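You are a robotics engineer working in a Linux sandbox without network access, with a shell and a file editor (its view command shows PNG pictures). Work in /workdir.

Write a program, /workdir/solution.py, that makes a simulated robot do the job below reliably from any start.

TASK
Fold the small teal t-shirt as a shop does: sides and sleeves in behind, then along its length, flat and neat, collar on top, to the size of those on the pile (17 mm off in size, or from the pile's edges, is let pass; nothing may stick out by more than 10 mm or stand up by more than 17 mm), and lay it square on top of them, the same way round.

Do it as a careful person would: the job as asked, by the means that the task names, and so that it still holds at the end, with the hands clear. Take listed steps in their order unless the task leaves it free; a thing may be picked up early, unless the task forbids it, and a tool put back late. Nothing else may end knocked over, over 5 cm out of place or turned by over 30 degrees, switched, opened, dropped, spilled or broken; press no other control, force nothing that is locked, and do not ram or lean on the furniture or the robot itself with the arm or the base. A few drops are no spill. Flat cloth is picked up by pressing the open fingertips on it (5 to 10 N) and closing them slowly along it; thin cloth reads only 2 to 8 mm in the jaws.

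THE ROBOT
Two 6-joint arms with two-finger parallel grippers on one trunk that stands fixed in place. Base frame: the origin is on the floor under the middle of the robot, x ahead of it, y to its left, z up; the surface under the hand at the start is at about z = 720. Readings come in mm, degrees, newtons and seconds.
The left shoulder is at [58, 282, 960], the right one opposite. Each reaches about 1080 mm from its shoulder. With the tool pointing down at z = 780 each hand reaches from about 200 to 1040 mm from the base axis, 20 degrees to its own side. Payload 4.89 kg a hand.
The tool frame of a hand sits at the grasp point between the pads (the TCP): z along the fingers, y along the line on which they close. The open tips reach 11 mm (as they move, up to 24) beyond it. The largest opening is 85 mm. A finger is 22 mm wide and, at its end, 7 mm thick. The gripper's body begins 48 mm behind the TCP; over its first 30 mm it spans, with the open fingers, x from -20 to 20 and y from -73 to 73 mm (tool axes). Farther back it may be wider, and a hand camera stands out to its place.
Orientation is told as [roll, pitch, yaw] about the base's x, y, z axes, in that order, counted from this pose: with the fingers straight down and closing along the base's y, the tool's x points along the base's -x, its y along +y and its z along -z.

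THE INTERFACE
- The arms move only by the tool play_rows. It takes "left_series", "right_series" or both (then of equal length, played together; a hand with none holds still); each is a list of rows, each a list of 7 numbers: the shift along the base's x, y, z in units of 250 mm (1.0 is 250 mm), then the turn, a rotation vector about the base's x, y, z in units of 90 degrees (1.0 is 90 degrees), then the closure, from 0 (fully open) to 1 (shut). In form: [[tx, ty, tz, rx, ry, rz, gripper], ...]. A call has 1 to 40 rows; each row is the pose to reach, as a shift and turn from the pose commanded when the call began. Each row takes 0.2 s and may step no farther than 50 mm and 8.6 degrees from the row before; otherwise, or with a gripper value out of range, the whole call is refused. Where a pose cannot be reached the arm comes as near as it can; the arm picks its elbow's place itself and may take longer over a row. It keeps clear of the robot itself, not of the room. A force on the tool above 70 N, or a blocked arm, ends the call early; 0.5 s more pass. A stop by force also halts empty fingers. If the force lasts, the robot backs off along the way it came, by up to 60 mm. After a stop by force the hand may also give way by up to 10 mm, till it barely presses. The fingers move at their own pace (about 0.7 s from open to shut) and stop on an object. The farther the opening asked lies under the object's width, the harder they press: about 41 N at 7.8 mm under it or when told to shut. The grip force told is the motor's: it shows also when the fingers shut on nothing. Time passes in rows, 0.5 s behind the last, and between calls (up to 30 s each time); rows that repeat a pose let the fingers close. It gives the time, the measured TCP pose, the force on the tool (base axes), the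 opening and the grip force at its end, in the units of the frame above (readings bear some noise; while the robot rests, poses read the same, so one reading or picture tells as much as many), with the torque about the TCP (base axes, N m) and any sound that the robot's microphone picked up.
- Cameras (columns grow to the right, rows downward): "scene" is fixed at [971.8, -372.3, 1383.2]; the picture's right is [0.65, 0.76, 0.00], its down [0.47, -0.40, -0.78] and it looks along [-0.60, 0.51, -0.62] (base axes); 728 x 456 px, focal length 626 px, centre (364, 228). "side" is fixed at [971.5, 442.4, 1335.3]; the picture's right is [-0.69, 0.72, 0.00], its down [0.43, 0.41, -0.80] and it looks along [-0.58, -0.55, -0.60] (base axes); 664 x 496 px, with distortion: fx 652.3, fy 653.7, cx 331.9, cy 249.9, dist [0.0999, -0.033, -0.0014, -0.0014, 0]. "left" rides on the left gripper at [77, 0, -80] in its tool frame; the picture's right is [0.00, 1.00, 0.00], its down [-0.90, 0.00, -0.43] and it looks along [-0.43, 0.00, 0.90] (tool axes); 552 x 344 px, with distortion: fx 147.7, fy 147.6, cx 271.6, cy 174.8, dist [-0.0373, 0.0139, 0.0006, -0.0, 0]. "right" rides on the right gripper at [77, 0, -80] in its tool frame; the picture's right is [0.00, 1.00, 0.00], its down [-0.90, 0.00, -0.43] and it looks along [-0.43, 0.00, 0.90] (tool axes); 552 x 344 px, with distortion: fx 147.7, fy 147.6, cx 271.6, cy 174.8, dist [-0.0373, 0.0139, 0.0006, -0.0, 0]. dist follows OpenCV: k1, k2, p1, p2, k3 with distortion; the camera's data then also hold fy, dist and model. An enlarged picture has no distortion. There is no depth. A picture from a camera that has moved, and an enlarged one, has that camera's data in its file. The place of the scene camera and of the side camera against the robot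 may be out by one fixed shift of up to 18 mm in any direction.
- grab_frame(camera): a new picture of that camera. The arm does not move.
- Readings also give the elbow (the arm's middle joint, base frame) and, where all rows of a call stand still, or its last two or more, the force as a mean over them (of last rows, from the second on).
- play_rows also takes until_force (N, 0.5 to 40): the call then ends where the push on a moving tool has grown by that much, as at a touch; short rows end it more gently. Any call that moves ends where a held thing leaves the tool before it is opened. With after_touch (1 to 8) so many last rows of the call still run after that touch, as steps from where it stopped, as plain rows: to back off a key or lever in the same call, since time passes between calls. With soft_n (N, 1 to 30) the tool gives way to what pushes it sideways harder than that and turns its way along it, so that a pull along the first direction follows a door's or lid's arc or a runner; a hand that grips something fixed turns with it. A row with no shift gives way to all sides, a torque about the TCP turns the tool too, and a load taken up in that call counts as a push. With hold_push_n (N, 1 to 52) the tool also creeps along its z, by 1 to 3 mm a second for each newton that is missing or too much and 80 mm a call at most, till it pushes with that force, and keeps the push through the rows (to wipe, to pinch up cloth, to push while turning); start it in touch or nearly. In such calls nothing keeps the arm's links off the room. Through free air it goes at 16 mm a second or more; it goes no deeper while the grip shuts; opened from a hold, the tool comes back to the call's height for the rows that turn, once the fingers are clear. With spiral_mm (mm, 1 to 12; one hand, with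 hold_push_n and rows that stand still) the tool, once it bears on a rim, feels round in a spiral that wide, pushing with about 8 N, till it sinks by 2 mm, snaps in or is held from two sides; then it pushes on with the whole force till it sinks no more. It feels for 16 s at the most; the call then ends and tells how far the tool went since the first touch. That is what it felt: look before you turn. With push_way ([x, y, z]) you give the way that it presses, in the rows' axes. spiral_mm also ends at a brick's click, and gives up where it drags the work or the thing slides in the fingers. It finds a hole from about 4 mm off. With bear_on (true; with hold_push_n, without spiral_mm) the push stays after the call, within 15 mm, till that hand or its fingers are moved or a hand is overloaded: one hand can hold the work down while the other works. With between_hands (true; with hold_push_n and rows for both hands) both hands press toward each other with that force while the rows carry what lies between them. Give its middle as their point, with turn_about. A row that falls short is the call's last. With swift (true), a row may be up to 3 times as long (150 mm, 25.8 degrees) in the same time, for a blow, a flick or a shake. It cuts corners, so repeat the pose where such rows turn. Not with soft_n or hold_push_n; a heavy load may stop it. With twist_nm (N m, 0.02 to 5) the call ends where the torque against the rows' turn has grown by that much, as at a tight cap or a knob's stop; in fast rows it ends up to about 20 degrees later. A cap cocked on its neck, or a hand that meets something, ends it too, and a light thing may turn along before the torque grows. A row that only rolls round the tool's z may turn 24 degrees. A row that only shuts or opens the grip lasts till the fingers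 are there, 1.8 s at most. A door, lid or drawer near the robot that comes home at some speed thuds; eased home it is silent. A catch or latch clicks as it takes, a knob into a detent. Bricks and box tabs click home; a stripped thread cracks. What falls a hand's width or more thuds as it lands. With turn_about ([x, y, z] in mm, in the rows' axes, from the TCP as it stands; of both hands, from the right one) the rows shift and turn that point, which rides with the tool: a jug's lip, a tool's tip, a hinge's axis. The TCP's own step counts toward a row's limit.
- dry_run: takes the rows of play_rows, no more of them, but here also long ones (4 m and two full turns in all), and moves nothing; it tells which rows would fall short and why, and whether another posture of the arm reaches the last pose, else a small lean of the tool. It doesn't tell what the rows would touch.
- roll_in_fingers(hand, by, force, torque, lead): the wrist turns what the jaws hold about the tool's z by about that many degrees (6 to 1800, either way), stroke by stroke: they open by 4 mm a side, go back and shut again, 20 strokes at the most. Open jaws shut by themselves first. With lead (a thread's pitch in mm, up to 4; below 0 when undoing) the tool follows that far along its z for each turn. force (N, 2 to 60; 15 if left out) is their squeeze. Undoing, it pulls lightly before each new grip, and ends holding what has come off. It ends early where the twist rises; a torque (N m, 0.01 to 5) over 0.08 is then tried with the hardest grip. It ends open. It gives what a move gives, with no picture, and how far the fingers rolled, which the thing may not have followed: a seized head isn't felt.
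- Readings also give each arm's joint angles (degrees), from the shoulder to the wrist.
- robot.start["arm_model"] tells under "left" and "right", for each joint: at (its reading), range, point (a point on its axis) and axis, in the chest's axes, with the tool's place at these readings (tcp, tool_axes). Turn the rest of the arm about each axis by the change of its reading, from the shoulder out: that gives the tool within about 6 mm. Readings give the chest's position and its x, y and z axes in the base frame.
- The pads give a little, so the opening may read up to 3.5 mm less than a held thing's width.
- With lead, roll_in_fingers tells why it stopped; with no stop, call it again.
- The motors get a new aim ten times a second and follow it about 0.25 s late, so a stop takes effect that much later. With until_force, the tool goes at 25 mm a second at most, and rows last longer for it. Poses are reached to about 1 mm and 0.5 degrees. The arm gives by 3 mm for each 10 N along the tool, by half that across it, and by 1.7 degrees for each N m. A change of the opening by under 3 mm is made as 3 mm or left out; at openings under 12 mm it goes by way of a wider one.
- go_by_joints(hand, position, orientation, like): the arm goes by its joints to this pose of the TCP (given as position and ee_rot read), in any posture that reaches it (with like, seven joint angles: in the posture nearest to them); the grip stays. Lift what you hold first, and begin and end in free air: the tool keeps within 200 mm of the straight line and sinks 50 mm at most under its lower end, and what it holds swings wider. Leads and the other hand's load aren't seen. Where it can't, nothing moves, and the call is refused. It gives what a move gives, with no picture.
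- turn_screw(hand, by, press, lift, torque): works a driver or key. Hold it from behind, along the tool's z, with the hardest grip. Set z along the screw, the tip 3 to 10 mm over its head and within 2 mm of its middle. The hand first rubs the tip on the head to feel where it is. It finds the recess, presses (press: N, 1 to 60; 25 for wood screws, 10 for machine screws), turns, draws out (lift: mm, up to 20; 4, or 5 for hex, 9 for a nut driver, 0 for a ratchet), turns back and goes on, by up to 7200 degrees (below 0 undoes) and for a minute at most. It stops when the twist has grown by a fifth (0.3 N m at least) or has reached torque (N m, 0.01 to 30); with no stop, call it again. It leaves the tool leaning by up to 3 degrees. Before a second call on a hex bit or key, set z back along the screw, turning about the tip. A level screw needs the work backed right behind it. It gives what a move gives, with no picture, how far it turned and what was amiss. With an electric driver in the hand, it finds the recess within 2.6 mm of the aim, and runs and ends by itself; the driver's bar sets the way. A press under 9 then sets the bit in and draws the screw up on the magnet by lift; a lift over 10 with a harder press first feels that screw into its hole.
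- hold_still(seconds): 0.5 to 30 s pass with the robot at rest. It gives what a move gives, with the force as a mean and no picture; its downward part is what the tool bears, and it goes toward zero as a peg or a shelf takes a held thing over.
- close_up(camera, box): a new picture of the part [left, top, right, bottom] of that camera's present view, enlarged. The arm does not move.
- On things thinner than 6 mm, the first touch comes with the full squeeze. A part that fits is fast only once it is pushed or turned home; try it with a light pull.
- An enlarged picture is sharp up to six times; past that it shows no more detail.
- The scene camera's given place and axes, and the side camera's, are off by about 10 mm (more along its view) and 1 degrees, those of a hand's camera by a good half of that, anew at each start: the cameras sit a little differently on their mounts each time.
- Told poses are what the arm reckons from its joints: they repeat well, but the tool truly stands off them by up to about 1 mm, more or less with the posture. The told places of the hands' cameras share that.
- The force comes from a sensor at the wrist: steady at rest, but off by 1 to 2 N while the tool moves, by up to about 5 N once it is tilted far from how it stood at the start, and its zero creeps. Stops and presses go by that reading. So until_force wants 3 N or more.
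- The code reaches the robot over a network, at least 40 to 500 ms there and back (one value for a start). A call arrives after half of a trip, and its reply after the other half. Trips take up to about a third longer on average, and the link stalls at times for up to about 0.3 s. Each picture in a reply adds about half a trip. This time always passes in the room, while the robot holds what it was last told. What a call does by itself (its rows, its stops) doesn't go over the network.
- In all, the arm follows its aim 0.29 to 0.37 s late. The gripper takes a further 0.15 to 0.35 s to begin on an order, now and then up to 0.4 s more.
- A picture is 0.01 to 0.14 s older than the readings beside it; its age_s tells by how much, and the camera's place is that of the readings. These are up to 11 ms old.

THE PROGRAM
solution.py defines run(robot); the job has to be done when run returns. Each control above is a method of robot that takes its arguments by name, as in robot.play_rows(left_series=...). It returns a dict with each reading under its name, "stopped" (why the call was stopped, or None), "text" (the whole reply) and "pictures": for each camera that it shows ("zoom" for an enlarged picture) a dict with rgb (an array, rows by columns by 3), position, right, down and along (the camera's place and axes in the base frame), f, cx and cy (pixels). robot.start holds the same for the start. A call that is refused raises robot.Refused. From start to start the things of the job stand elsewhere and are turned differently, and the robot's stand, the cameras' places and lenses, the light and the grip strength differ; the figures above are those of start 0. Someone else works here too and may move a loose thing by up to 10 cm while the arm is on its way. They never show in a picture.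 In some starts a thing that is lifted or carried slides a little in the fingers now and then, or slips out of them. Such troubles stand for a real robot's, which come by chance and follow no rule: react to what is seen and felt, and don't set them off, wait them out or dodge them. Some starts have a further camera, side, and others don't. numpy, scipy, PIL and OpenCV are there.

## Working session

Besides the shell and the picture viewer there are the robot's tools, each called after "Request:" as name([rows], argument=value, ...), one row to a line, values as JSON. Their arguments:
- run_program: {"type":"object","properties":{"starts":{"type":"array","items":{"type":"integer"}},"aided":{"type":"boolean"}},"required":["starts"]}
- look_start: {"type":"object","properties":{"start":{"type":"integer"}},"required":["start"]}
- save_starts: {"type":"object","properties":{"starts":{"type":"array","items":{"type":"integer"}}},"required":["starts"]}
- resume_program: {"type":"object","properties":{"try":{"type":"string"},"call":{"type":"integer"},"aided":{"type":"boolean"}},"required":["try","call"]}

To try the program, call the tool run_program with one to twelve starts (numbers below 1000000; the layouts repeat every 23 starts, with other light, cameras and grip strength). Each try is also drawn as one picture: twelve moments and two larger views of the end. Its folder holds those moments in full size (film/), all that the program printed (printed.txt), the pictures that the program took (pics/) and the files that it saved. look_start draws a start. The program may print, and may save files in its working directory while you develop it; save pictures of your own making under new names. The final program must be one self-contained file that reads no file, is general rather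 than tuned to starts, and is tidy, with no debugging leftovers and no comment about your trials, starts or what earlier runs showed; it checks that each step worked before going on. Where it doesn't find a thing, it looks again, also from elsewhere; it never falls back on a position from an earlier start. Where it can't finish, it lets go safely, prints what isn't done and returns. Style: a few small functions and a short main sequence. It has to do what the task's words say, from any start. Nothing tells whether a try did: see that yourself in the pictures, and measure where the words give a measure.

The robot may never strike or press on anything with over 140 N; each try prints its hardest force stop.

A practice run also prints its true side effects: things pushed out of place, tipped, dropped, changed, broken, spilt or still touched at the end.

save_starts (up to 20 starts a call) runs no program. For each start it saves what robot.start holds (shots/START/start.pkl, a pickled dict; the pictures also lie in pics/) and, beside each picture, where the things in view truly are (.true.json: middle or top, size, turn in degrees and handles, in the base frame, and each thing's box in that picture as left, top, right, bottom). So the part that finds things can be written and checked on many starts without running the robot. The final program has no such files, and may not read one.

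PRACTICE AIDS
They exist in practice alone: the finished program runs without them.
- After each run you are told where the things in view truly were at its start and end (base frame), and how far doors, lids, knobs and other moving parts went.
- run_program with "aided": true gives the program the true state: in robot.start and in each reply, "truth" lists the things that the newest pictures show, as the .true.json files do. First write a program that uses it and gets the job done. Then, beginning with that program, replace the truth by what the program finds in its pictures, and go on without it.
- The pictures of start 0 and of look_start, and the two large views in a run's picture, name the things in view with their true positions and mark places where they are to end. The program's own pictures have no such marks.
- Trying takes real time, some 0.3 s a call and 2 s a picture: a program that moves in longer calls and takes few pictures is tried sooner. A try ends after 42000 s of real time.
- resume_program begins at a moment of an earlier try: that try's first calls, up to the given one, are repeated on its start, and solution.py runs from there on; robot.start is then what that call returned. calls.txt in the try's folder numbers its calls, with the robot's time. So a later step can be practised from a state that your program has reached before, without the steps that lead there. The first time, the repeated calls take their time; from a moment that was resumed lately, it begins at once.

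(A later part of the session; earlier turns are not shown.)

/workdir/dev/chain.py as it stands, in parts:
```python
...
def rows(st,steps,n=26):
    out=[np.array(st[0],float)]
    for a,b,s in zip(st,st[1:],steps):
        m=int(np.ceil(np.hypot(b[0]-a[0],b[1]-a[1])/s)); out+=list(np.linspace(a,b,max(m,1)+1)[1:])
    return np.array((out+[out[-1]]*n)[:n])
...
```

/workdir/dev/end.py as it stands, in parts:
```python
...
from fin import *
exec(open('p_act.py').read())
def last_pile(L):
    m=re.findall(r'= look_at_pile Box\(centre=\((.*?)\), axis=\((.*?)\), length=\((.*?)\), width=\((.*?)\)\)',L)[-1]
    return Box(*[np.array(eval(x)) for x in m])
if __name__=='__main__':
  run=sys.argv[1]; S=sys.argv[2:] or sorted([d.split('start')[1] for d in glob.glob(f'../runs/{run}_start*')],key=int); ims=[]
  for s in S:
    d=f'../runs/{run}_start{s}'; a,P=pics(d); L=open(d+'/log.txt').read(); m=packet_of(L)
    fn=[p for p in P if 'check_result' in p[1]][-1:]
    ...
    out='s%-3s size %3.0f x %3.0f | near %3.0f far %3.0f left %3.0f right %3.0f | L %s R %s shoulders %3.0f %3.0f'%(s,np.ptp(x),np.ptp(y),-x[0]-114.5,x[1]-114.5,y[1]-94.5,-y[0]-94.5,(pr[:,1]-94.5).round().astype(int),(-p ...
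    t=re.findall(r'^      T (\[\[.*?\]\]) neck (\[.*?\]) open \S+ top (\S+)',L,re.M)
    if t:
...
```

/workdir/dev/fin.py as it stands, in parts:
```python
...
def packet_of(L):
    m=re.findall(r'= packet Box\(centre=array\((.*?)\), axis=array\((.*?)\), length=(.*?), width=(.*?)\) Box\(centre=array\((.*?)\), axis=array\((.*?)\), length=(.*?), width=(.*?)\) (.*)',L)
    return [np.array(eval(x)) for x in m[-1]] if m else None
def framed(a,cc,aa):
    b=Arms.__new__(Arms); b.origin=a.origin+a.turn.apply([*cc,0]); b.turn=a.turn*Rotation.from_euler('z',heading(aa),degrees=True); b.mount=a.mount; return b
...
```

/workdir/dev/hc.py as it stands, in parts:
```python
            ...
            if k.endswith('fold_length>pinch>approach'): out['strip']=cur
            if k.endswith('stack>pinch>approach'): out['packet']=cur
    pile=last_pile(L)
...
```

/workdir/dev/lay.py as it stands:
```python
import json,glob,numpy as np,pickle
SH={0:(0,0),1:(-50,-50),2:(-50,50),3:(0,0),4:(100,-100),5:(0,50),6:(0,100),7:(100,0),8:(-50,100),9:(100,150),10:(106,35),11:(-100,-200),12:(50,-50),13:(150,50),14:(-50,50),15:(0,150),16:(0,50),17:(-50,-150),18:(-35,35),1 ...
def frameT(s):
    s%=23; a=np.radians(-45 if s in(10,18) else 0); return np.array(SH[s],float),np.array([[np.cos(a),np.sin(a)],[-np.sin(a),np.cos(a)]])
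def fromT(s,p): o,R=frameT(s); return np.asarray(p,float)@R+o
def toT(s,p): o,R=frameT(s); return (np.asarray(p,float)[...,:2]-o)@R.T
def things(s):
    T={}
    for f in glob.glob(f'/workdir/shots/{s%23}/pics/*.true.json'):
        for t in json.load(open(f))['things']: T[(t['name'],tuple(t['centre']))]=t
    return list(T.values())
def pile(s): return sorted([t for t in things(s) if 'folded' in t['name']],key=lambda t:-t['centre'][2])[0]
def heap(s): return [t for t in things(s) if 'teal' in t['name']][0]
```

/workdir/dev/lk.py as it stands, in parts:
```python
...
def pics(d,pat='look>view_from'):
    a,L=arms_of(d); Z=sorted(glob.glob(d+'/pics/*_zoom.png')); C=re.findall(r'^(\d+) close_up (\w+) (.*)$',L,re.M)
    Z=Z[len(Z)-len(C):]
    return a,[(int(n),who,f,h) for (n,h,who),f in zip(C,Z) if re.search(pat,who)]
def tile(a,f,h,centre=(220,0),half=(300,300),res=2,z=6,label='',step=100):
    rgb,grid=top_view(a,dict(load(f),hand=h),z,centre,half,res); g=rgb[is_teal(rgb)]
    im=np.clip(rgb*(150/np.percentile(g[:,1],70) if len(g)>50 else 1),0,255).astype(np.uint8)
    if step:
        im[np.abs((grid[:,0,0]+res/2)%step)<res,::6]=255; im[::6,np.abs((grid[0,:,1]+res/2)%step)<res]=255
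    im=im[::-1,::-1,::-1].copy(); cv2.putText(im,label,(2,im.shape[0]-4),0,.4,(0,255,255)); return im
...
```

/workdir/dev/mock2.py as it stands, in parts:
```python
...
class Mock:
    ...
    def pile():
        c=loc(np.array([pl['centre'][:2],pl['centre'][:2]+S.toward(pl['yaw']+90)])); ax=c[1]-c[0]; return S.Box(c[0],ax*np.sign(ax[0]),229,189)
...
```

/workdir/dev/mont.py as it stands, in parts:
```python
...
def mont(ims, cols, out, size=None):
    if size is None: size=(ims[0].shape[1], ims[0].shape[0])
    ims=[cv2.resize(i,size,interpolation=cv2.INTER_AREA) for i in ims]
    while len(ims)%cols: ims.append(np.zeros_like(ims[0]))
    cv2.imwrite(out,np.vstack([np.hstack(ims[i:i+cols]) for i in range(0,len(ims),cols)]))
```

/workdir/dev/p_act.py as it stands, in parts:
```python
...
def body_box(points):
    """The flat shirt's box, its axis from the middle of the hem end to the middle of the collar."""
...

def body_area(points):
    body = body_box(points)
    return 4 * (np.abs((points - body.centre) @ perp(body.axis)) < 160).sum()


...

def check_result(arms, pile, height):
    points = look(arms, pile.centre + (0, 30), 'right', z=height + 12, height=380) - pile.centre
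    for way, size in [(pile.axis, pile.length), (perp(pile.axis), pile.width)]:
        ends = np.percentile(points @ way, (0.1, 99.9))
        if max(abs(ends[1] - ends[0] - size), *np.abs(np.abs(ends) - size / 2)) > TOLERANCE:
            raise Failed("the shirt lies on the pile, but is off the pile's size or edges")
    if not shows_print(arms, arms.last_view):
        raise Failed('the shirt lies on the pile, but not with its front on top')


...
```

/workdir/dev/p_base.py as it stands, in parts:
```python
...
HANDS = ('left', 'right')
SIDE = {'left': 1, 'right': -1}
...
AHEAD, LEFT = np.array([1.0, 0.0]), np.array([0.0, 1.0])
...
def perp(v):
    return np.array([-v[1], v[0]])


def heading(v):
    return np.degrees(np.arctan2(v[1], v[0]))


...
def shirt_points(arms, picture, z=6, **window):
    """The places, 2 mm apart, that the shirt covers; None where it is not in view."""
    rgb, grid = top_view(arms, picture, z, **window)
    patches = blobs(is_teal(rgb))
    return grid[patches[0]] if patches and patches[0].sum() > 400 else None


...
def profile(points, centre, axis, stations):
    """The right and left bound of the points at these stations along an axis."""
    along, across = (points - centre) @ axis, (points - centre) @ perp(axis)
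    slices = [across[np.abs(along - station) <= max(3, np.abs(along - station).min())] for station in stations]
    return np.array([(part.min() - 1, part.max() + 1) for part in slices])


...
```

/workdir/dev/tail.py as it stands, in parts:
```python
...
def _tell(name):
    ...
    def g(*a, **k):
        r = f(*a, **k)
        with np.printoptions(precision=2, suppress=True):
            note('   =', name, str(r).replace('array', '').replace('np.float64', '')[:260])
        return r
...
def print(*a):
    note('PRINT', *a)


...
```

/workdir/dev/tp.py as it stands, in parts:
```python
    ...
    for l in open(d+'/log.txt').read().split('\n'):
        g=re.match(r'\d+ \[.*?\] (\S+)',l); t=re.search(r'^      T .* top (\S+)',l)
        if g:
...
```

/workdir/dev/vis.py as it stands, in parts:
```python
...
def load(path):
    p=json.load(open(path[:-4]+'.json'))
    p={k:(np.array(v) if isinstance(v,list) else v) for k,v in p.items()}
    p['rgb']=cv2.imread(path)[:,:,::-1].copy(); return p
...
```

```bash
cd /workdir/dev; cat > sk.py <<'E'
from fin import *
exec(open('p_act.py').read())
from end import last_pile
for run in sys.argv[1].split(','):
  for s in sorted([d.split('start')[1] for d in glob.glob(f'../runs/{run}_start*')],key=int):
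    d=f'../runs/{run}_start{s}'; L=open(d+'/log.txt').read(); m=packet_of(L)
    if not m: continue
    c,ax=m[:2]; pile=last_pile(L); rows=[]
    for l in L[L.index('= packet Box'):].split('\n'):
        g=re.match(r'\d+ \[.*?\] (\S+)',l); t=re.match(r'      T (\[\[.*?\]\]) neck (\[.*?\])',l)
        if g: rows.append([g.group(1),{h:np.array(v.split(),float) for h,v in re.findall(r'([lr])\[([-\d ]+)\]',l)},rows[-1][2] if rows else None])
        if t and rows: rows[-1][2]=np.array(eval(t.group(1))+[eval(t.group(2))],float)
    pre=np.array((lambda t:eval(t[0])+[eval(t[1])])(re.findall(r'^      T (\[\[.*?\]\]) neck (\[.*?\])',L[:L.index('= packet Box')],re.M)[-1]),float)
    k=[i for i,r in enumerate(rows) if r[0].endswith('stack>pinch')][-1]
    lat=lambda q,c,ax:(q[:2]-c)@perp(ax)
    h=rows[k+1]; mid=(h[1]['l']+h[1]['r'])/2
    e=rows[-1][2]; hold=re.findall(r'= hold (.*)',L)[-1]
    a,P=pics(d); p=[p for p in P if 'fold_length>look' in p[1]][-1]
    pts=shirt_points(framed(a,c,ax),dict(load(p[2]),hand=p[3]),14,centre=(0,0),half=(170,150),res=1.0)
    cr=[pts[abs(pts[:,1]-y)<6][:,0].max() for y in(66,0,-66)]; pr=profile(pts,np.zeros(2),AHEAD,[85,0,-70]).mean(1)
    p=[p for p in P if 'check_result' in p[1]][-1]; pts=shirt_points(framed(a,pile.centre,pile.axis),dict(load(p[2]),hand=p[3]),m[-1]+12,centre=(0,0),half=(170,150),res=1.0)
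    fr=profile(pts,np.zeros(2),AHEAD,[-85,0,70]).mean(1); nr=[pts[abs(pts[:,1]-y)<6][:,0].min() for y in(66,-66)]
    print(run,'s%-3s'%s,'hold %-22s'%hold,'crease L-R %3.0f'%(cr[0]-cr[2]),'mid',pr.round().astype(int),'| neck packet %3.0f hang %3.0f end %3.0f'%(lat(pre[4],c,ax),lat(h[2][4],mid[:2],ax),lat(e[4],pile.centre,pile.axis)),'| end mid',fr.round().astype(int),'near L-R %3.0f'%(nr[0]-nr[1]),'| dz %3.0f'%(h[1]['l'][2]-h[1]['r'][2]),'turn %3.0f'%(heading(pile.axis)-heading(ax)))
E
python3 sk.py 020,022,023
```

```text
020 s1   hold -10 0 -20 66 0         crease L-R  -7 mid [0 1 0] | neck packet   2 hang   5 end   5 | end mid [2 0 0] near L-R   9 | dz  -4 turn  -3
020 s2   hold -1 0 -11 66 0          crease L-R   0 mid [-6 -4  0] | neck packet   1 hang  13 end  10 | end mid [-5 -2 -2] near L-R   1 | dz   5 turn  -4
020 s4   hold 5 0 -23 78 0           crease L-R   0 mid [0 2 2] | neck packet   9 hang   8 end  11 | end mid [-1  4  6] near L-R   3 | dz  -3 turn  -6
020 s6   hold -1 0 -11 66 0          crease L-R  -1 mid [1 1 0] | neck packet  10 hang  14 end   8 | end mid [ 0  0 -2] near L-R   1 | dz  -6 turn  -3
020 s9   hold -25 0 -30 66 0         crease L-R  -1 mid [-4  0  0] | neck packet  -3 hang   8 end -13 | end mid [ -4 -12 -16] near L-R  -2 | dz   0 turn  10
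020 s11  hold 5 0 -29 78 23          crease L-R   5 mid [0 0 1] | neck packet   2 hang   0 end  -2 | end mid [0 2 2] near L-R  -2 | dz  -2 turn  -6
020 s13  hold -28 0 -30 66 0         crease L-R   3 mid [-2 -2  0] | neck packet   2 hang   9 end   2 | end mid [-2 -3 -1] near L-R  -2 | dz   0 turn  29
020 s15  hold -28 12 -30 66 0        crease L-R   4 mid [-7 -4 -4] | neck packet  -3 hang  15 end  -3 | end mid [-12 -13 -10] near L-R   6 | dz  -8 turn  37
020 s17  hold 5 0 -8 66 0            crease L-R   2 mid [2 1 0] | neck packet   8 hang   9 end   7 | end mid [2 0 0] near L-R   6 | dz  -5 turn -26
020 s19  hold 2 0 -29 78 7           crease L-R   1 mid [ 0 -1  2] | neck packet  -4 hang  -9 end -11 | end mid [-2 -3 -1] near L-R   0 | dz   3 turn  -3
020 s22  hold -4 0 -17 66 0          crease L-R  -2 mid [-2 -2 -1] | neck packet   9 hang  13 end   9 | end mid [-2 -3 -2] near L-R  10 | dz  -4 turn  10
022 s26  hold -4 0 -14 66 0          crease L-R   0 mid [2 0 0] | neck packet   2 hang   6 end  -2 | end mid [ 1 -4 -9] near L-R  -1 | dz  -2 turn  -1
022 s28  hold 5 0 -5 66 0            crease L-R  -6 mid [ 0 -4 -1] | neck packet  10 hang  12 end  14 | end mid [ 2  0 -1] near L-R   6 | dz  -2 turn -21
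022 s30  hold 5 0 -14 66 0           crease L-R   4 mid [2 4 4] | neck packet  -3 hang   0 end   1 | end mid [3 7 4] near L-R  -3 | dz   4 turn   9
022 s31  hold -4 0 -14 66 0          crease L-R  -2 mid [2 0 1] | neck packet   4 hang   9 end   3 | end mid [ 0 -2 -3] near L-R   4 | dz  -2 turn   9
022 s32  hold -9 17 -19 66 0         crease L-R   9 mid [-6  0  2] | neck packet   2 hang  13 end   4 | end mid [-4 -2 -5] near L-R  -9 | dz  10 turn   7
022 s34  hold 5 0 -29 78 6           crease L-R  -4 mid [2 4 0] | neck packet  -2 hang  -4 end -11 | end mid [2 2 0] near L-R   5 | dz   2 turn  -0
022 s35  hold -10 0 -20 66 0         crease L-R  -7 mid [4 2 0] | neck packet  -2 hang  -5 end  -7 | end mid [2 3 2] near L-R  13 | dz  -9 turn  19
022 s37  hold -13 0 -23 66 0         crease L-R  -9 mid [ 4 -1 -1] | neck packet   1 hang  -4 end -13 | end mid [  2 -10 -14] near L-R  15 | dz -26 turn   9
022 s38  hold -3 45 -13 66 0         crease L-R  17 mid [-12  -5   0] | neck packet   9 hang  22 end  18 | end mid [-3  0  1] near L-R  -8 | dz  14 turn  31
022 s43  hold 5 0 -5 66 0            crease L-R   1 mid [-5 -4 -4] | neck packet  -6 hang   5 end   7 | end mid [-2  2 10] near L-R  -1 | dz   4 turn -17
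022 s44  hold 5 0 -5 66 0            crease L-R  -6 mid [2 0 0] | neck packet  -6 hang -18 end -24 | end mid [  2  -6 -13] near L-R  16 | dz -15 turn   5
022 s276 hold -4 0 -14 66 0          crease L-R  -1 mid [ 2  0 -2] | neck packet  -4 hang   4 end  -2 | end mid [-3 -3 -2] near L-R  -1 | dz  -5 turn  -5
023 s24  hold -16 45 0 -26 66 0      crease L-R  -3 mid [ 0  0 -1] | neck packet  13 hang  12 end   4 | end mid [-2 -2 -6] near L-R   9 | dz   1 turn  -2
023 s25  hold -7 45 0 -17 66 0       crease L-R  -6 mid [-4  0  0] | neck packet   1 hang  13 end   1 | end mid [-1 -1 -3] near L-R   4 | dz   0 turn   1
023 s29  hold -1 45 0 -11 66 0       crease L-R  -1 mid [ 0 -2 -2] | neck packet  -1 hang  -0 end   0 | end mid [-2  0 -1] near L-R   2 | dz  -1 turn  -3
023 s36  hold -16 45 13 -26 66 0     crease L-R   6 mid [0 4 3] | neck packet  -1 hang  10 end   5 | end mid [-3  0  0] near L-R  -4 | dz   4 turn  30
023 s39  hold -13 45 0 -23 66 0      crease L-R   1 mid [-4  0  0] | neck packet   3 hang   3 end -14 | end mid [ -2  -8 -12] near L-R   6 | dz   0 turn  18
023 s40  hold 5 45 0 -11 66 0        crease L-R  -6 mid [4 2 4] | neck packet  -3 hang   3 end   5 | end mid [2 6 9] near L-R   0 | dz   0 turn -27
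023 s42  hold 2 45 0 -29 78 0        crease L-R   1 mid [4 3 0] | neck packet   4 hang  -0 end  -6 | end mid [ 0 -4 -4] near L-R   5 | dz   2 turn  -3
023 s45  hold -4 45 0 -14 66 0       crease L-R  -8 mid [2 0 4] | neck packet   6 hang   5 end  -0 | end mid [ 0 -3 -2] near L-R   6 | dz   1 turn  13
023 s66  hold 5 45 0 -5 66 0         crease L-R   0 mid [-4  0  2] | neck packet   8 hang  18 end  18 | end mid [-2  1  6] near L-R  -3 | dz   0 turn -15
```

```bash
cd /workdir/dev; cat mockall.sh; cat mock2.py | head -120; ls ../shots | tr '\n' ' '; ls ../runs/023_start41 ../runs/023_start41/film | head -40
```

```text
#!/bin/bash
cd /workdir/dev
one(){ python3 - $1 <<'P'
import sys,os
n=sys.argv[1]
sys.path.insert(0,'/workdir/dev')
src=open('/workdir/dev/mock2.py').read().replace("os.chdir('/tmp')","os.makedirs('/tmp/mk%s',exist_ok=True); os.chdir('/tmp/mk%s')"%(n,n))
exec(compile(src,'mock2','exec'),{'__name__':'__main__'})
P
}
export -f one
echo "$@" | tr ' ' '\n' | OMP_NUM_THREADS=1 xargs -P2 -I{} bash -c 'one {} > /tmp/mock_{}.txt 2>&1'
for s in "$@"; do cat /tmp/mock_$s.txt; done
import sys,os,pickle,numpy as np,cv2,importlib.util
from scipy.spatial.transform import Rotation as Rot
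import lay
os.chdir('/tmp')
class Refused(Exception): pass
SD={'left':1,'right':-1}
def links(hand,tcp,M):
    back=M[:,2]; s=SD[hand]; base=np.array([60,420*s,960.]); wrist=tcp+242*back; d=wrist-base
    a=np.arctan2(d[1],d[0])+s*np.arcsin(min(1,134/np.hypot(d[0],d[1])))
    f=np.array([np.cos(a),np.sin(a),0]); across=np.array([-np.sin(a),np.cos(a),0]); link=np.cross(across,back); link/=np.linalg.norm(link)
    w2=wrist-100*link; w1=w2+s*127*across; u,v=(w1-base)@f,w1[2]-960; D=np.hypot(u,v)
    b=np.arctan2(v,u)+np.arccos(np.clip((425**2+D*D-392**2)/(2*425*D),-1,1)); el=base+425*(np.cos(b)*f+[0,0,np.sin(b)]); inn=-s*across
    j6=np.degrees(np.arctan2(-link@M[:,1],link@M[:,0]))
    return [(base+138*inn,el+138*inn),(el,el+160*inn),(el+7*inn,w1),(w1,w2+20*inn),(w2-20*link,wrist),(wrist+20*back,tcp+100*back),(tcp+100*back,tcp+20*back),(tcp+100*back,tcp+85*back-80*M[:,0])],817-D,j6,D
RAD=np.array([62,66,52,50,48,45,28,18])
def pts(L): t=np.linspace(0,1,10)[:,None]; return np.array([a+(b-a)*t for a,b in L])
class Mock:
    Refused=Refused
    def __init__(s,n):
        s.n=n; s.start=pickle.load(open(f'/workdir/shots/{n%23}/start.pkl','rb')); s.t=0; s.k=0; s.warn=[]
        s.p={h:np.array(s.start[h+'_position'],float) for h in SD}; s.R={h:Rot.from_euler('xyz',s.start[h+'_ee_rot'],degrees=True) for h in SD}; s.g={h:0 for h in SD}
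    def rep(s,text=''):
        r={'t':s.t,'stopped':None,'text':text,'pictures':{'zoom':{}}}
        for h in s.p: r.update({h+'_position':s.p[h].tolist(),h+'_ee_rot':s.R[h].as_euler('xyz',degrees=True).tolist(),h+'_force':[0,0,5],h+'_grip_width':round(max(3,85*(1-s.g[h])),1)})
        return r
    def go(s,S,dry,kw):
        p0=dict(s.p); R0=dict(s.R); p=dict(p0); R=dict(R0); n=len(next(iter(S.values()))); W={}
        assert n<=40 and all(len(v)==n for v in S.values())
        def w(k,v,i): W[k]=min(W.get(k,(1e9,)),(round(v),i))
        for i in range(n if 'until_force' not in kw else min(n,5 if len(S)==2 else 11)):
            for h,v in S.items():
                q=p0[h]+np.array(v[i][:3])*250; Q=Rot.from_rotvec(np.array(v[i][3:6])*np.pi/2)*R0[h]
                if np.linalg.norm(q-p[h])>50 or np.degrees((Q*R[h].inv()).magnitude())>8.6 or not 0<=v[i][6]<=1: w('REFUSED',0,i)
                p[h],R[h]=q,Q
                if not dry: s.g[h]=v[i][6]
            L={h:links(h,p[h],R[h].as_matrix()) for h in SD}; P={h:pts(L[h][0]) for h in SD}
            for h in S:
                if L[h][1]<1: w('short '+h,L[h][1],i)
                if L[h][3]<125: w('short near '+h,L[h][3],i)
                if abs(L[h][2])>172: w('J6 '+h,-abs(L[h][2]),i)
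                T=lay.toT(s.n,P[h]); c=np.where(T[...,0]>385-RAD[:,None],T[...,1]+560-RAD[:,None],1e3)
                if c.min()<20: w(f'wall {h} {c.min(1).argmin()}',c.min(),i)
                c=P[h][3:,:,0]-130-RAD[3:,None]+1e3*(np.abs(P[h][3:,:,1])>300)
                if c.min()<20: w('chest '+h,c.min(),i)
            D=np.linalg.norm(P['left'][:,None,:,None]-P['right'][None,:,None,:],axis=4).min((2,3))-RAD[:,None]-RAD[None]
            if D.min()<18: w('arms%d%d'%np.unravel_index(D.argmin(),D.shape),D.min(),i)
        if not dry:
            s.p,s.R=p,R; s.t+=n*.2+.5
            if W:
                import inspect
                s.warn.append((s.k,'>'.join(f.function for f in inspect.stack()[3:8][::-1] if f.function not in('move','carry','run','_run','g','call','<lambda>','carried','laid','turned')),W))
        return W
    def play_rows(s,left_series=None,right_series=None,**kw):
        s.k+=1; s.go({h:v for h,v in(('left',left_series),('right',right_series)) if v},False,kw); return dict(s.rep(),stopped='force' if 'until_force' in kw else None)
    def dry_run(s,left_series=None,right_series=None):
        s.k+=1; W=s.go({h:v for h,v in(('left',left_series),('right',right_series)) if v},True,{})
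        return s.rep('short' if any(k.startswith(('short','chest')) or k.startswith('arms') and v[0]<5 for k,v in W.items()) else '')
    def close_up(s,camera,box): s.k+=1; return s.rep()
    def grab_frame(s,camera): s.k+=1; return dict(s.rep(),pictures={camera:{}})
    def hold_still(s,seconds): s.k+=1; return s.rep()
OUT=np.array([(158,0),(158,250),(198,242),(243,325),(125,385),(50,425),(0,415)],float); OUT=np.vstack([OUT,(OUT*[-1,1])[::-1][1:]])
def fill(poly,res=2):
    lo=poly.min(0)-4; m=np.zeros(((np.ptp(poly,axis=0)+8)/res).astype(int)[::-1],np.uint8); cv2.fillPoly(m,[((poly-lo)/res).round().astype(np.int32)],1)
    return np.argwhere(m)[:,::-1]*res+lo
TPL=fill(OUT)
def setup(n):
    spec=importlib.util.spec_from_file_location('sol','/workdir/solution.py'); S=importlib.util.module_from_spec(spec); spec.loader.exec_module(S)
    m=Mock(n); hp=lay.heap(n); pl=lay.pile(n); st={'pts':fill(np.array(hp['corners'])[:,:2]),'lays':0}
    A=lambda:S._ARMS[0]
    loc=lambda p:A().local(np.c_[p,np.zeros(len(p))])[:,:2]
    glo=lambda p:(A().turn.apply(np.c_[p,np.zeros(len(p))])+A().origin)[:,:2]
    def shirt_points(arms,picture,z=6,centre=(250,0),half=(480,640),res=2):
        p=loc(st['pts']); p=p[(np.abs(p-centre)<half).all(1)]; return p if len(p)>50 else None
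    def find_edge(arms,pictures,heap):
        h=lay.toT(n,glo(heap[None])[0]); e=loc(np.array([lay.fromT(n,(430,h[1])),lay.fromT(n,(530,h[1]))])); return e[0],S.heading(e[1]-e[0])
    def pile():
        c=loc(np.array([pl['centre'][:2],pl['centre'][:2]+S.toward(pl['yaw']+90)])); ax=c[1]-c[0]; return S.Box(c[0],ax*np.sign(ax[0]),229,189)
    S.shirt_points=shirt_points; S.find_edge=find_edge; S.calibrate=lambda *a:None; S.pile_points=lambda *a:[pile().centre[None]]; S.pile_box=lambda *a:pile(); S.shows_print=lambda *a:False; S.lies_flat=lambda *a:True; S.AREA=0; S.check_result=lambda *a:None; S.hem_corners=lambda points,outward:{h:S.extreme(points,outward+S.LEFT*SD[h]*.8) for h in SD}
    S.pile_height=lambda *a:62
    S.table_end=lambda arms,*a:loc(np.array([lay.fromT(n,(600,-480))]))[0,1]
    S.left_bound=lambda arms,*a:loc(np.array([lay.fromT(n,(600,404))]))[0,1]
    def wrap(name,f):
        g0=getattr(S,name); setattr(S,name,lambda *a,**k:f(g0,*a,**k))
    def laid(f,arms,*a,**k):
        r=f(arms,*a,**k); st['lays']+=1; st['lane']=a[1][1]; x=arms.at['left'][0]
        st['pts']=glo(np.c_[x+10-TPL[:,1]*1.035,TPL[:,0]+a[1][1]] if abs(arms.at['left'][3]-arms.at['right'][3])<90 else np.c_[x-390+TPL[:,1],TPL[:,0]]); return r
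    wrap('hang_and_lay',laid)
    def dragged(f,arms,d): r=f(arms,d); st['pts']=glo(loc(st['pts'])+[d,0]); return r
    wrap('drag_on',dragged)
    def turned(f,arms,targets,*a,**k):
        h=list(targets)[0]; a0=np.mean([arms.at[h][:2] for h in targets],0); b=np.mean([t[:2] for t in targets.values()],0); r=f(arms,targets,*a,**k); p=loc(st['pts'])
        if len(targets)==1 and a0[0]>250: return r
        nrm=np.array([0,SD[h]]) if len(targets)==1 else np.array([1,0]); d=p@nrm-(93+SD[h]*st['lane'] if len(targets)==1 else (a0+b)[0]/2)
        st['pts']=glo(p-2*np.maximum(d,0)[:,None]*nrm); return r
    wrap('turn_over',turned)
    def slid(f,arms,p,h,shift):
        pl['centre']=np.array(pl['centre'],float); pl['centre'][:2]=glo((p.centre+shift)[None])[0]; return f(arms,p,h,shift)
    wrap('slide_pile',slid)
    return S,m,st,loc
if __name__=='__main__':
    for n in map(int,sys.argv[1:]):
        if os.path.exists('log.txt'): os.remove('log.txt')
        S,m,st,loc=setup(n); S.run(m); log=open('log.txt').read()
        print('==',n,'t %.0f calls %d'%(m.t,m.k),'origin',lay.toT(n,S._ARMS[0].origin).round(),'packet',np.ptp(loc(st['pts']),axis=0).round(),[l[5:] for l in log.split('\n') if 'hem_place' in l or '= hold' in l or 'PRINT' in l],log[log.index('Traceback'):][-250:].replace('\n',' ') if 'Traceback' in log else '')
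        for w in m.warn: print('  ',*w)
0 1 10 11 115 12 13 138 14 15 16 161 17 18 184 19 2 20 207 21 22 23 230 253 26 3 30 31 35 37 4 43 46 5 6 69 7 8 9 92 ../runs/023_start41:
calls.txt
film
film.png
log.txt
pics
printed.txt
solution.py

../runs/023_start41/film:
00_0s.png
01_23s.png
02_38s.png
03_56s.png
04_77s.png
05_93s.png
06_111s.png
07_132s.png
08_167s.png
09_202s.png
10_229s.png
11_260s.png
```

```bash
cd /workdir/dev; cat > geo.py <<'E'
import sys
from fin import *
import lay
for n in range(23):
    b={h:lay.toT(n,np.array([60,420*SIDE[h]])) for h in HANDS}; pl=lay.pile(n); c=lay.toT(n,np.array(pl['centre'][:2])); hp=lay.heap(n)
    h=lay.toT(n,np.array(hp['corners'])[:,:2].mean(0))
    e=np.array([430,0]); print(n,'L',(b['left']-e).round(),'R',(b['right']-e).round(),'pile',(c-e).round(),'yaw',round(pl['yaw']),'heap',(h-e).round(),'dist L-pile',np.linalg.norm(c-b['left']).round(),'R',np.linalg.norm(c-b['right']).round())
E
python3 geo.py; python3 - <<'E'
from PIL import Image
import glob
ims=[Image.open(f).resize((728,456)) for f in ['/workdir/runs/023_start41/film/11_260s.png']+sorted(glob.glob('/workdir/shots/10/pics/*scene.png'))[:1]+sorted(glob.glob('/workdir/shots/18/pics/*scene.png'))[:1]+sorted(glob.glob('/workdir/shots/0/pics/*scene.png'))[:1]]
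W=Image.new('RGB',(1456,912))
for i,m in enumerate(ims): W.paste(m,(728*(i%2),456*(i//2)))
W.save('/workdir/dev/v.png')
E
```

```text
0 L [-370.  420.] R [-370. -420.] pile [ 324. -290.] yaw -97 heap [259.  22.] dist L-pile 993.0 R 706.0
1 L [-320.  470.] R [-320. -370.] pile [ 175. -254.] yaw -93 heap [280.  -8.] dist L-pile 877.0 R 508.0
2 L [-320.  370.] R [-320. -470.] pile [ 214. -293.] yaw -88 heap [256. -16.] dist L-pile 851.0 R 563.0
3 L [-370.  420.] R [-370. -420.] pile [ 209. -298.] yaw -94 heap [216.  54.] dist L-pile 922.0 R 592.0
4 L [-470.  520.] R [-470. -320.] pile [ 227. -242.] yaw -96 heap [192.   9.] dist L-pile 1033.0 R 701.0
5 L [-370.  370.] R [-370. -470.] pile [ 339. -244.] yaw -107 heap [200. -31.] dist L-pile 938.0 R 744.0
6 L [-370.  320.] R [-370. -520.] pile [ 326. -204.] yaw -94 heap [277.   2.] dist L-pile 871.0 R 764.0
7 L [-470.  420.] R [-470. -420.] pile [ 312. -223.] yaw -81 heap [270.  40.] dist L-pile 1012.0 R 806.0
8 L [-320.  320.] R [-320. -520.] pile [ 306. -273.] yaw -84 heap [286.  75.] dist L-pile 862.0 R 673.0
9 L [-470.  270.] R [-470. -570.] pile [ 294. -280.] yaw -79 heap [263. 101.] dist L-pile 941.0 R 817.0
10 L [-735.  240.] R [-141. -354.] pile [ 298. -285.] yaw -126 heap [266.  59.] dist L-pile 1158.0 R 444.0
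11 L [-270.  620.] R [-270. -220.] pile [ 333. -303.] yaw -95 heap [256.  50.] dist L-pile 1103.0 R 609.0
12 L [-420.  470.] R [-420. -370.] pile [ 272. -287.] yaw -76 heap [273.  51.] dist L-pile 1026.0 R 697.0
13 L [-520.  370.] R [-520. -470.] pile [ 227. -278.] yaw -59 heap [193.  36.] dist L-pile 989.0 R 771.0
14 L [-320.  370.] R [-320. -470.] pile [ 193. -290.] yaw -80 heap [296. -32.] dist L-pile 836.0 R 544.0
15 L [-370.  270.] R [-370. -570.] pile [ 277. -229.] yaw -57 heap [282. -12.] dist L-pile 817.0 R 731.0
16 L [-370.  370.] R [-370. -470.] pile [ 260. -253.] yaw -70 heap [215.  81.] dist L-pile 886.0 R 666.0
17 L [-320.  570.] R [-320. -270.] pile [ 259. -234.] yaw -117 heap [206.  28.] dist L-pile 991.0 R 580.0
18 L [-635.  339.] R [ -41. -255.] pile [ 286. -220.] yaw -134 heap [252.  20.] dist L-pile 1078.0 R 329.0
19 L [-370.  520.] R [-370. -320.] pile [ 327. -314.] yaw -93 heap [202.  -2.] dist L-pile 1087.0 R 697.0
20 L [-470.  370.] R [-470. -470.] pile [ 237. -222.] yaw -102 heap [192.   8.] dist L-pile 922.0 R 749.0
21 L [-320.  470.] R [-320. -370.] pile [ 270. -243.] yaw -90 heap [268.  26.] dist L-pile 925.0 R 604.0
22 L [-420.  470.] R [-420. -370.] pile [ 203. -310.] yaw -77 heap [200.  29.] dist L-pile 998.0 R 626.0
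```

View /workdir/dev/v.png

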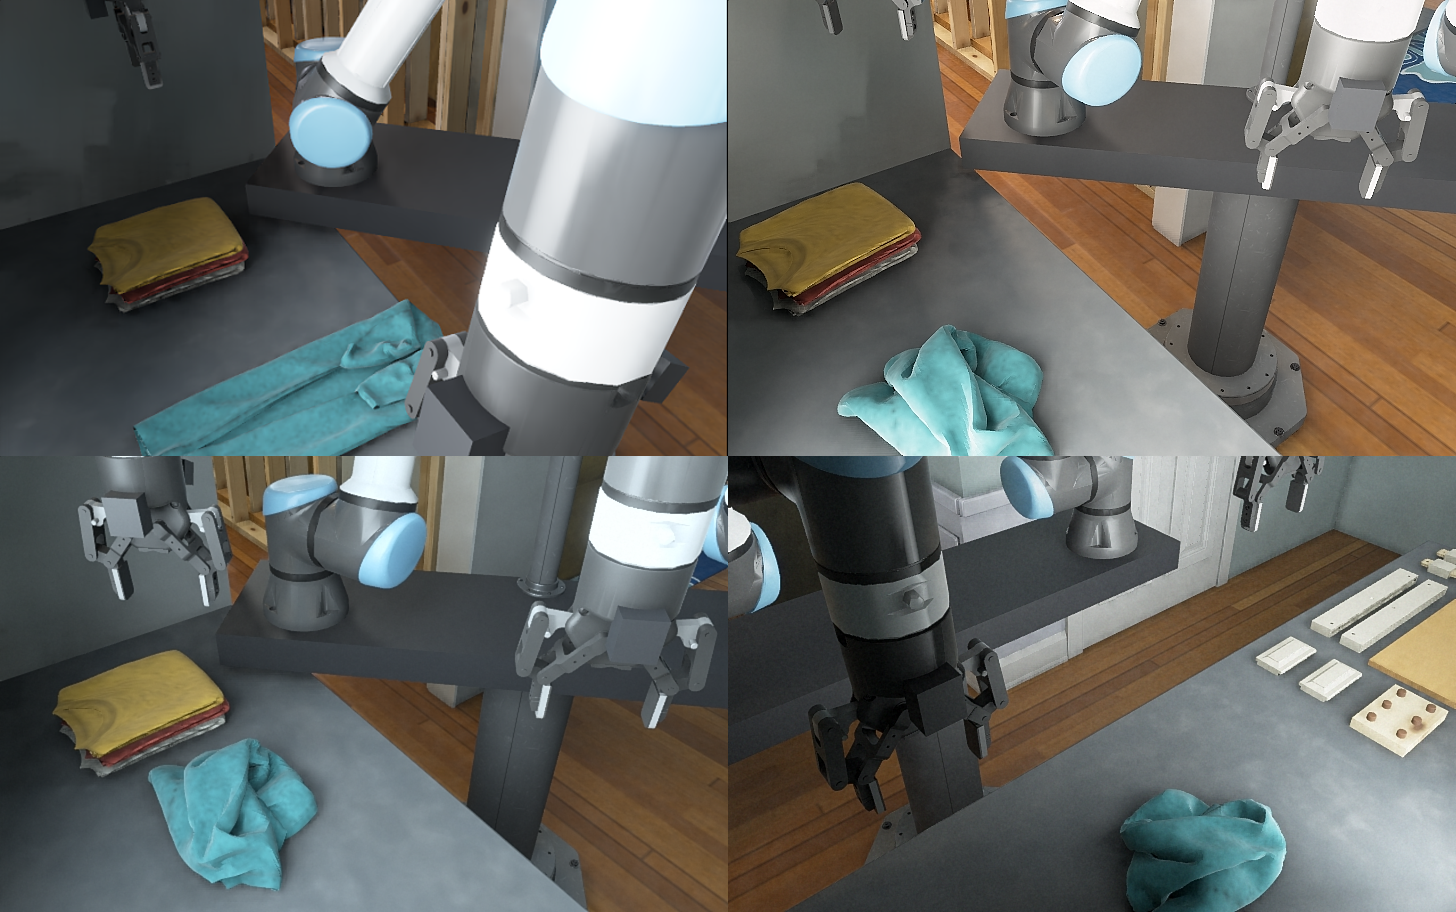

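```bash
cd /workdir/dev; grep -E 'hem_place|body_area|lies_flat|survey \(' ../runs/02[23]_start*/log.txt | sed 's/..\/runs\///;s/\/log.txt//;s/np.float64//g' | awk -F: '{a[$1]=a[$1] substr($2,5,60)} END{for(k in a) print k,a[k]}' | sed 's/ = / /g;s/survey ((\[[^]]*\]), Box(centre=(//;s/lies_flat//g;s/body_area//g' | sort | cut -c1-170; cat > fv.py <<'E'
import sys
from fin import *
exec(open('p_act.py').read())
ims=[]
for run in sys.argv[1].split(','):
  for s in sorted([d.split('start')[1] for d in glob.glob(f'../runs/{run}_start*')],key=int):
    d=f'../runs/{run}_start{s}'; a,P=pics(d)
    k=[i for i,p in enumerate(P) if 'fold_sides' in p[1]]
    if not k: continue
    p=P[k[0]-1]; ims.append(tile(a,p[2],p[3],(220,-30),(270,310),2.0,6,f'{run} s{s}',0))
mont(ims,6,'v.png',(310,270))
E
python3 fv.py 022,023
```

```text
022_start26  [ 204.46, -390.87]),  hem_place (460, 0)  False  True  122932  True  128308
022_start276  [ 318.4 , -396.21]) hem_place (470, -50)  True  132712
022_start28  [ 333.62, -379.32]),  hem_place (430, -40)  True  129476
022_start30  [ 307.54, -355.25]), ax hem_place (430, -20)  True  131152
022_start31  [ 299.69, -397.11]) hem_place (440, -30)  True  128824
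022_start32  [ 291.  , -404.98]) hem_place (390, -80)  True  129872
022_start34  [ 328.2, -433.4]), axis hem_place (480, 0)  True  133160
022_start35  [ 269.81, -410.54]) hem_place (440, -50)  True  132136
022_start37  [ 189.2 , -402.92 hem_place (470, -10)  True  130284
022_start38  [ 274.84, -362.28]),  hem_place (430, 0)  True  128164
022_start43  [ 232.18, -352.08]),  hem_place (390, -20)  True  123460  True  127792
022_start44  [ 265.24, -375.82]), ax hem_place (430, 0)  True  131332
023_start24  [ 167.28, -386.95]),  hem_place (480, 0)  True  130864
023_start25  [ 206.14, -387.71]) hem_place (470, 0)  True  128772
023_start27  [ 222.4, -392.9]), ax hem_place (430, 0)  True  126736 hem_place (430, 0)
023_start29  [ 321.94, -334.36]),  hem_place (430, -20)  True  131544
023_start36  [ 224.27, -416.48]), ax hem_place (390, -60)  True  129644
023_start39  [ 256.69, -389.91]), ax hem_place (430, -20)  True  130292
023_start40  [ 252.21, -364.69]), ax hem_place (390, 0)  True  130372
023_start41  [ 283.34, -353.98]),  hem_place (390, 0)  True  124152  True  128092
023_start42  [ 321.64, -420.8 ]) hem_place (480, 0)  True  131668
023_start45  [ 200.63, -408.04]) hem_place (430, -10)  True  130740
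023_start64  [ 280.32, -349.57]),  hem_place (390, 0)  True  128548
023_start66  [ 231.24, -352.16]),  hem_place (390, 0)  True  129560
```

View /workdir/dev/v.png

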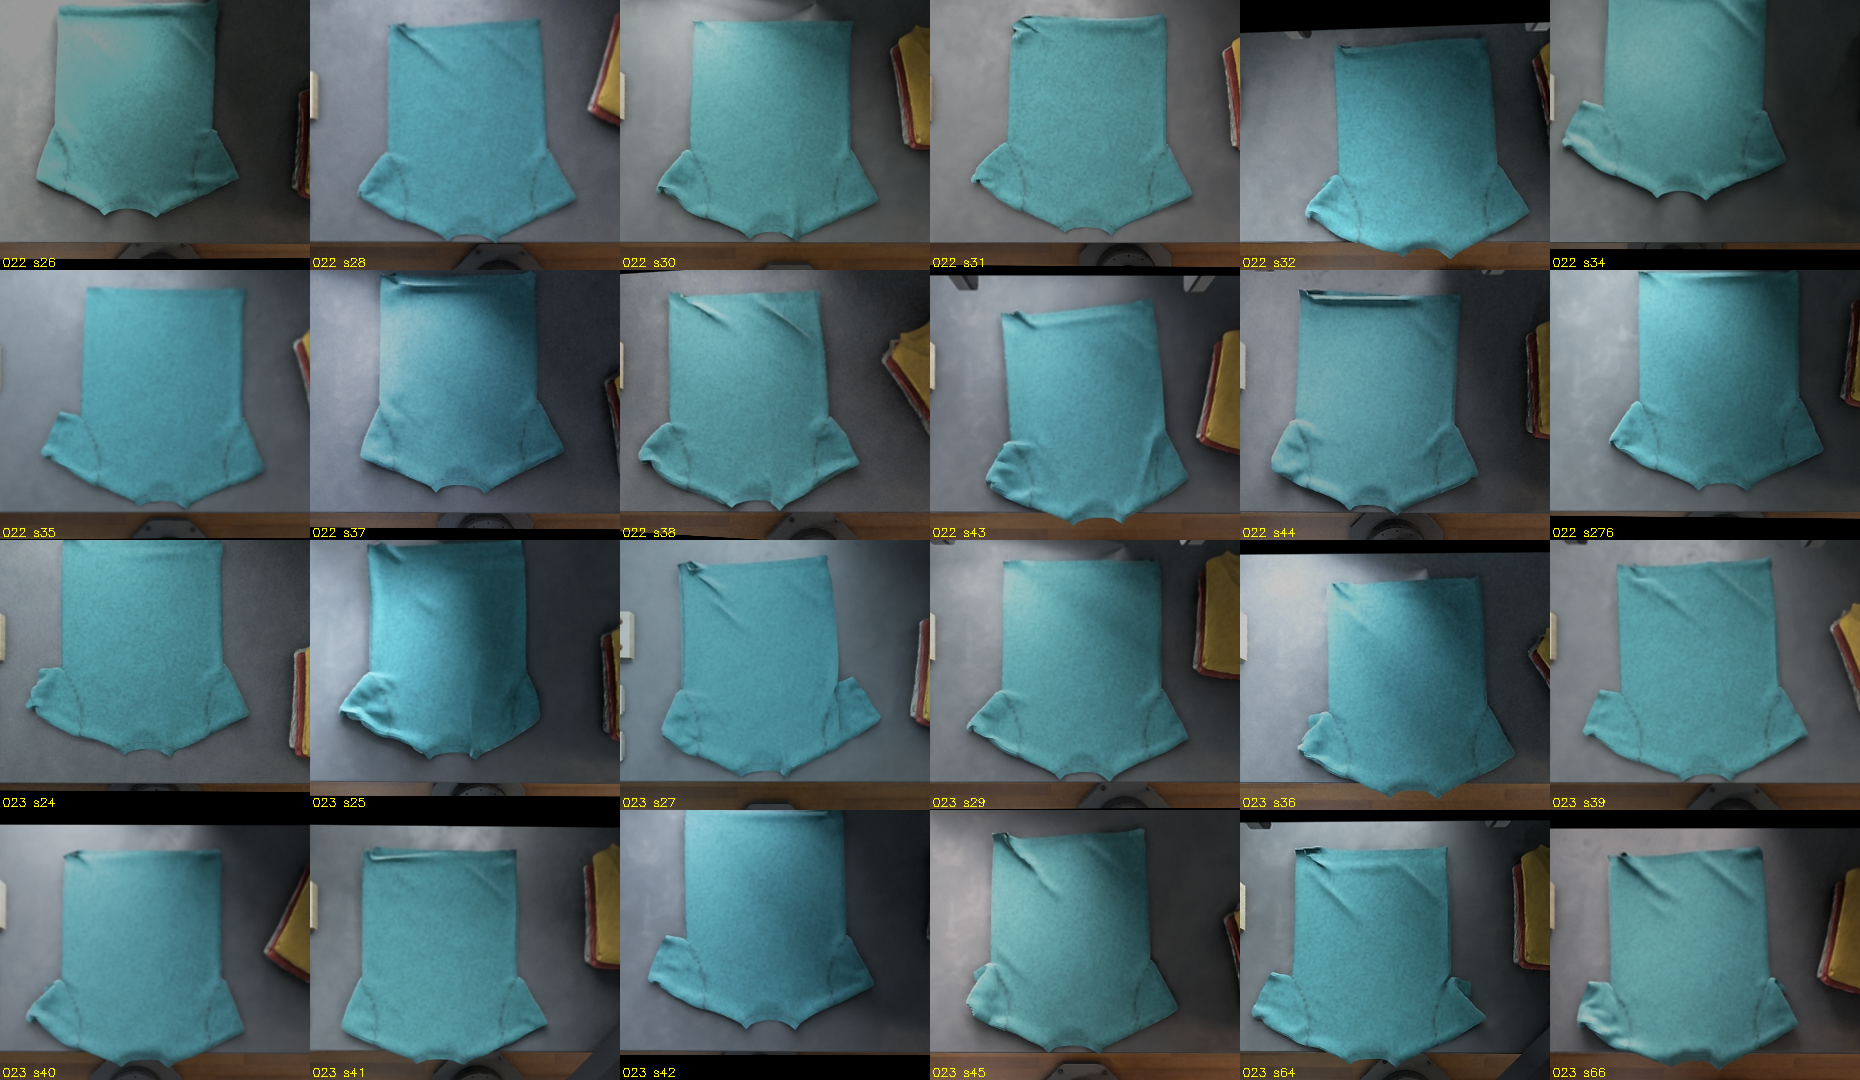

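```bash
cd /workdir/dev; cat > ft.py <<'E'
import sys
from fin import *
exec(open('p_act.py').read())
for run in sys.argv[1].split(','):
  for s in sorted([d.split('start')[1] for d in glob.glob(f'../runs/{run}_start*')],key=int):
    d=f'../runs/{run}_start{s}'; a,P=pics(d); L=open(d+'/log.txt').read()
    k=[i for i,p in enumerate(P) if 'fold_sides' in p[1]]
    if not k: continue
    out=[]
    for p in [p for p in P[:k[0]] if p[1].endswith('spread>look>view_from')][2:]:
        pts=shirt_points(a,dict(load(p[2]),hand=p[3])); b=body_box(pts); ac=(pts-b.centre)@perp(b.axis)
        w=np.diff(profile(pts,b.centre,b.axis,np.array([-0.4,-0.1,0.22,0.48])*b.length))[:,0]
        out.append('L %3.0f R %3.0f area %d len %3.0f w %s'%(-ac.min(),ac.max(),body_area(pts),b.length,w.round().astype(int)))
    print(run,'s%-3s'%s,'top %3.0f'%(float(re.findall(r' top (\S+)',L)[-1])-782),' || '.join(out[::-1]))
E
python3 ft.py 020,022,023; grep -h 'pat>pat' ../runs/023*/log.txt | awk 'NR%2==1' | cut -c1-170
```

```text
020 s1   top  34 L 222 R 199 area 128624 len 441 w [310 307 409 106]
020 s2   top  40 L 235 R 193 area 130776 len 441 w [311 319 411 126]
020 s4   top  36 L 226 R 205 area 130536 len 441 w [312 316 408 124]
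020 s6   top  31 L 240 R 208 area 131656 len 444 w [318 322 426 128]
020 s9   top  38 L 203 R 203 area 129908 len 441 w [316 314 376  48] || L 207 R 209 area 125476 len 446 w [294 304 380  92]
020 s11  top  40 L 223 R 207 area 131324 len 443 w [322 320 404 120]
020 s13  top  32 L 215 R 196 area 126844 len 436 w [301 311 381 130]
020 s15  top  35 L 225 R 211 area 131332 len 446 w [312 318 422 130]
020 s17  top  31 L 239 R 219 area 130784 len 438 w [316 318 454 124]
020 s19  top  35 L 224 R 210 area 132540 len 445 w [322 324 410 126]
020 s22  top  32 L 233 R 203 area 125940 len 441 w [295 309 415 126]
022 s26  top  34 L 191 R 211 area 128292 len 440 w [322 318 376 142] || L 190 R 211 area 122920 len 437 w [319 315 374 145] || L 226 R 202 area 127608 len 447 w [220 324 410 130]
022 s28  top  36 L 225 R 204 area 129460 len 445 w [306 317 408 118]
022 s30  top  31 L 230 R 210 area 131172 len 443 w [310 320 408 132]
022 s31  top  33 L 231 R 208 area 128820 len 443 w [306 316 412 124]
022 s32  top  34 L 233 R 211 area 129848 len 439 w [311 317 417 126]
022 s34  top  34 L 238 R 207 area 133164 len 443 w [320 320 424 128]
022 s35  top  35 L 242 R 202 area 132156 len 444 w [318 322 422 122]
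022 s37  top  40 L 201 R 203 area 130284 len 443 w [312 314 372 132]
022 s38  top  35 L 229 R 206 area 128136 len 442 w [305 317 421 122]
022 s43  top  40 L 216 R 183 area 127808 len 438 w [306 312 382 121] || L 217 R 197 area 123448 len 433 w [290 306 394  56]
022 s44  top  38 L 208 R 205 area 131208 len 445 w [320 320 386 126]
022 s276 top  34 L 221 R 203 area 132708 len 445 w [322 322 400 124]
023 s24  top  39 L 242 R 199 area 130856 len 439 w [322 324 422 126]
023 s25  top  43 L 227 R 172 area 128820 len 441 w [314 316 391 128]
023 s27  top -20 L 202 R 235 area 126740 len 436 w [302 312 424 118]
023 s29  top  37 L 234 R 204 area 131528 len 441 w [314 318 414 130]
023 s36  top  34 L 223 R 202 area 129700 len 439 w [309 317 401 132]
023 s39  top  37 L 243 R 204 area 130308 len 439 w [311 319 429 128]
023 s40  top  34 L 231 R 201 area 130344 len 437 w [312 320 408 134]
023 s41  top -28 L 200 R 208 area 128100 len 433 w [308 312 378 126] || L 218 R 202 area 124184 len 435 w [304 308 398  40]
023 s42  top  31 L 240 R 210 area 131676 len 443 w [318 322 432 126]
023 s45  top  33 L 211 R 209 area 130760 len 448 w [308 316 396 130]
023 s64  top -16 L 244 R 219 area 128564 len 439 w [304 314 440 116]
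023 s66  top  36 L 232 R 206 area 129540 len 438 w [311 317 419 130]
120 [6417s t=266.4] pat>pat l[76 -309 67 -95 10 -26] F[-0.4 -0.3 1.2] w12.4 r[71 -457 70 87 11 -16] F[-2.7 -1.9 11.1] w12.0  
120 [6140s t=257.2] pat>pat l[109 -318 69 -89 13 -17] F[-1.0 1.4 2.9] w12.1 r[117 -465 70 92 12 -6] F[-1.2 0.0 7.3] w12.4  
120 [6746s t=303.6] pat>pat l[231 -258 74 -94 11 -12] F[-0.1 0.2 0.5] w12.0 r[225 -402 75 87 12 -2] F[-0.6 -0.2 1.3] w12.3  
127 [7078s t=323.1] pat>pat l[107 -367 66 -62 23 -16] F[-0.2 1.2 5.4] w12.8 r[184 -490 67 119 18 -8] F[-1.7 -2.1 12.0] w12.4  
120 [6330s t=284.1] pat>pat l[142 -355 70 -71 19 -17] F[-1.3 -1.0 0.2] w11.6 r[195 -493 71 109 16 -8] F[-1.1 0.4 2.8] w11.6  
120 [5980s t=262.4] pat>pat l[201 -258 73 -117 6 -15] F[-0.3 0.0 1.0] w12.2 r[136 -387 73 64 13 -1] F[0.0 -1.1 1.3] w12.5  
127 [6588s t=303.7] pat>pat l[206 -313 71 -96 9 -30] F[-0.2 -0.6 0.5] w11.5 r[199 -458 70 87 12 1] F[-0.6 1.5 6.4] w11.2  
119 [6287s t=260.5] pat>pat l[92 -358 69 -78 15 -11] F[-0.8 0.4 1.4] w12.2 r[127 -502 70 103 26 2] F[-1.9 -1.0 6.1] w12.2  
120 [6092s t=267.0] pat>pat l[153 -263 74 -101 11 -7] F[0.6 -0.6 1.0] w11.7 r[126 -406 75 80 13 3] F[-0.2 -0.7 1.8] w12.3  
```

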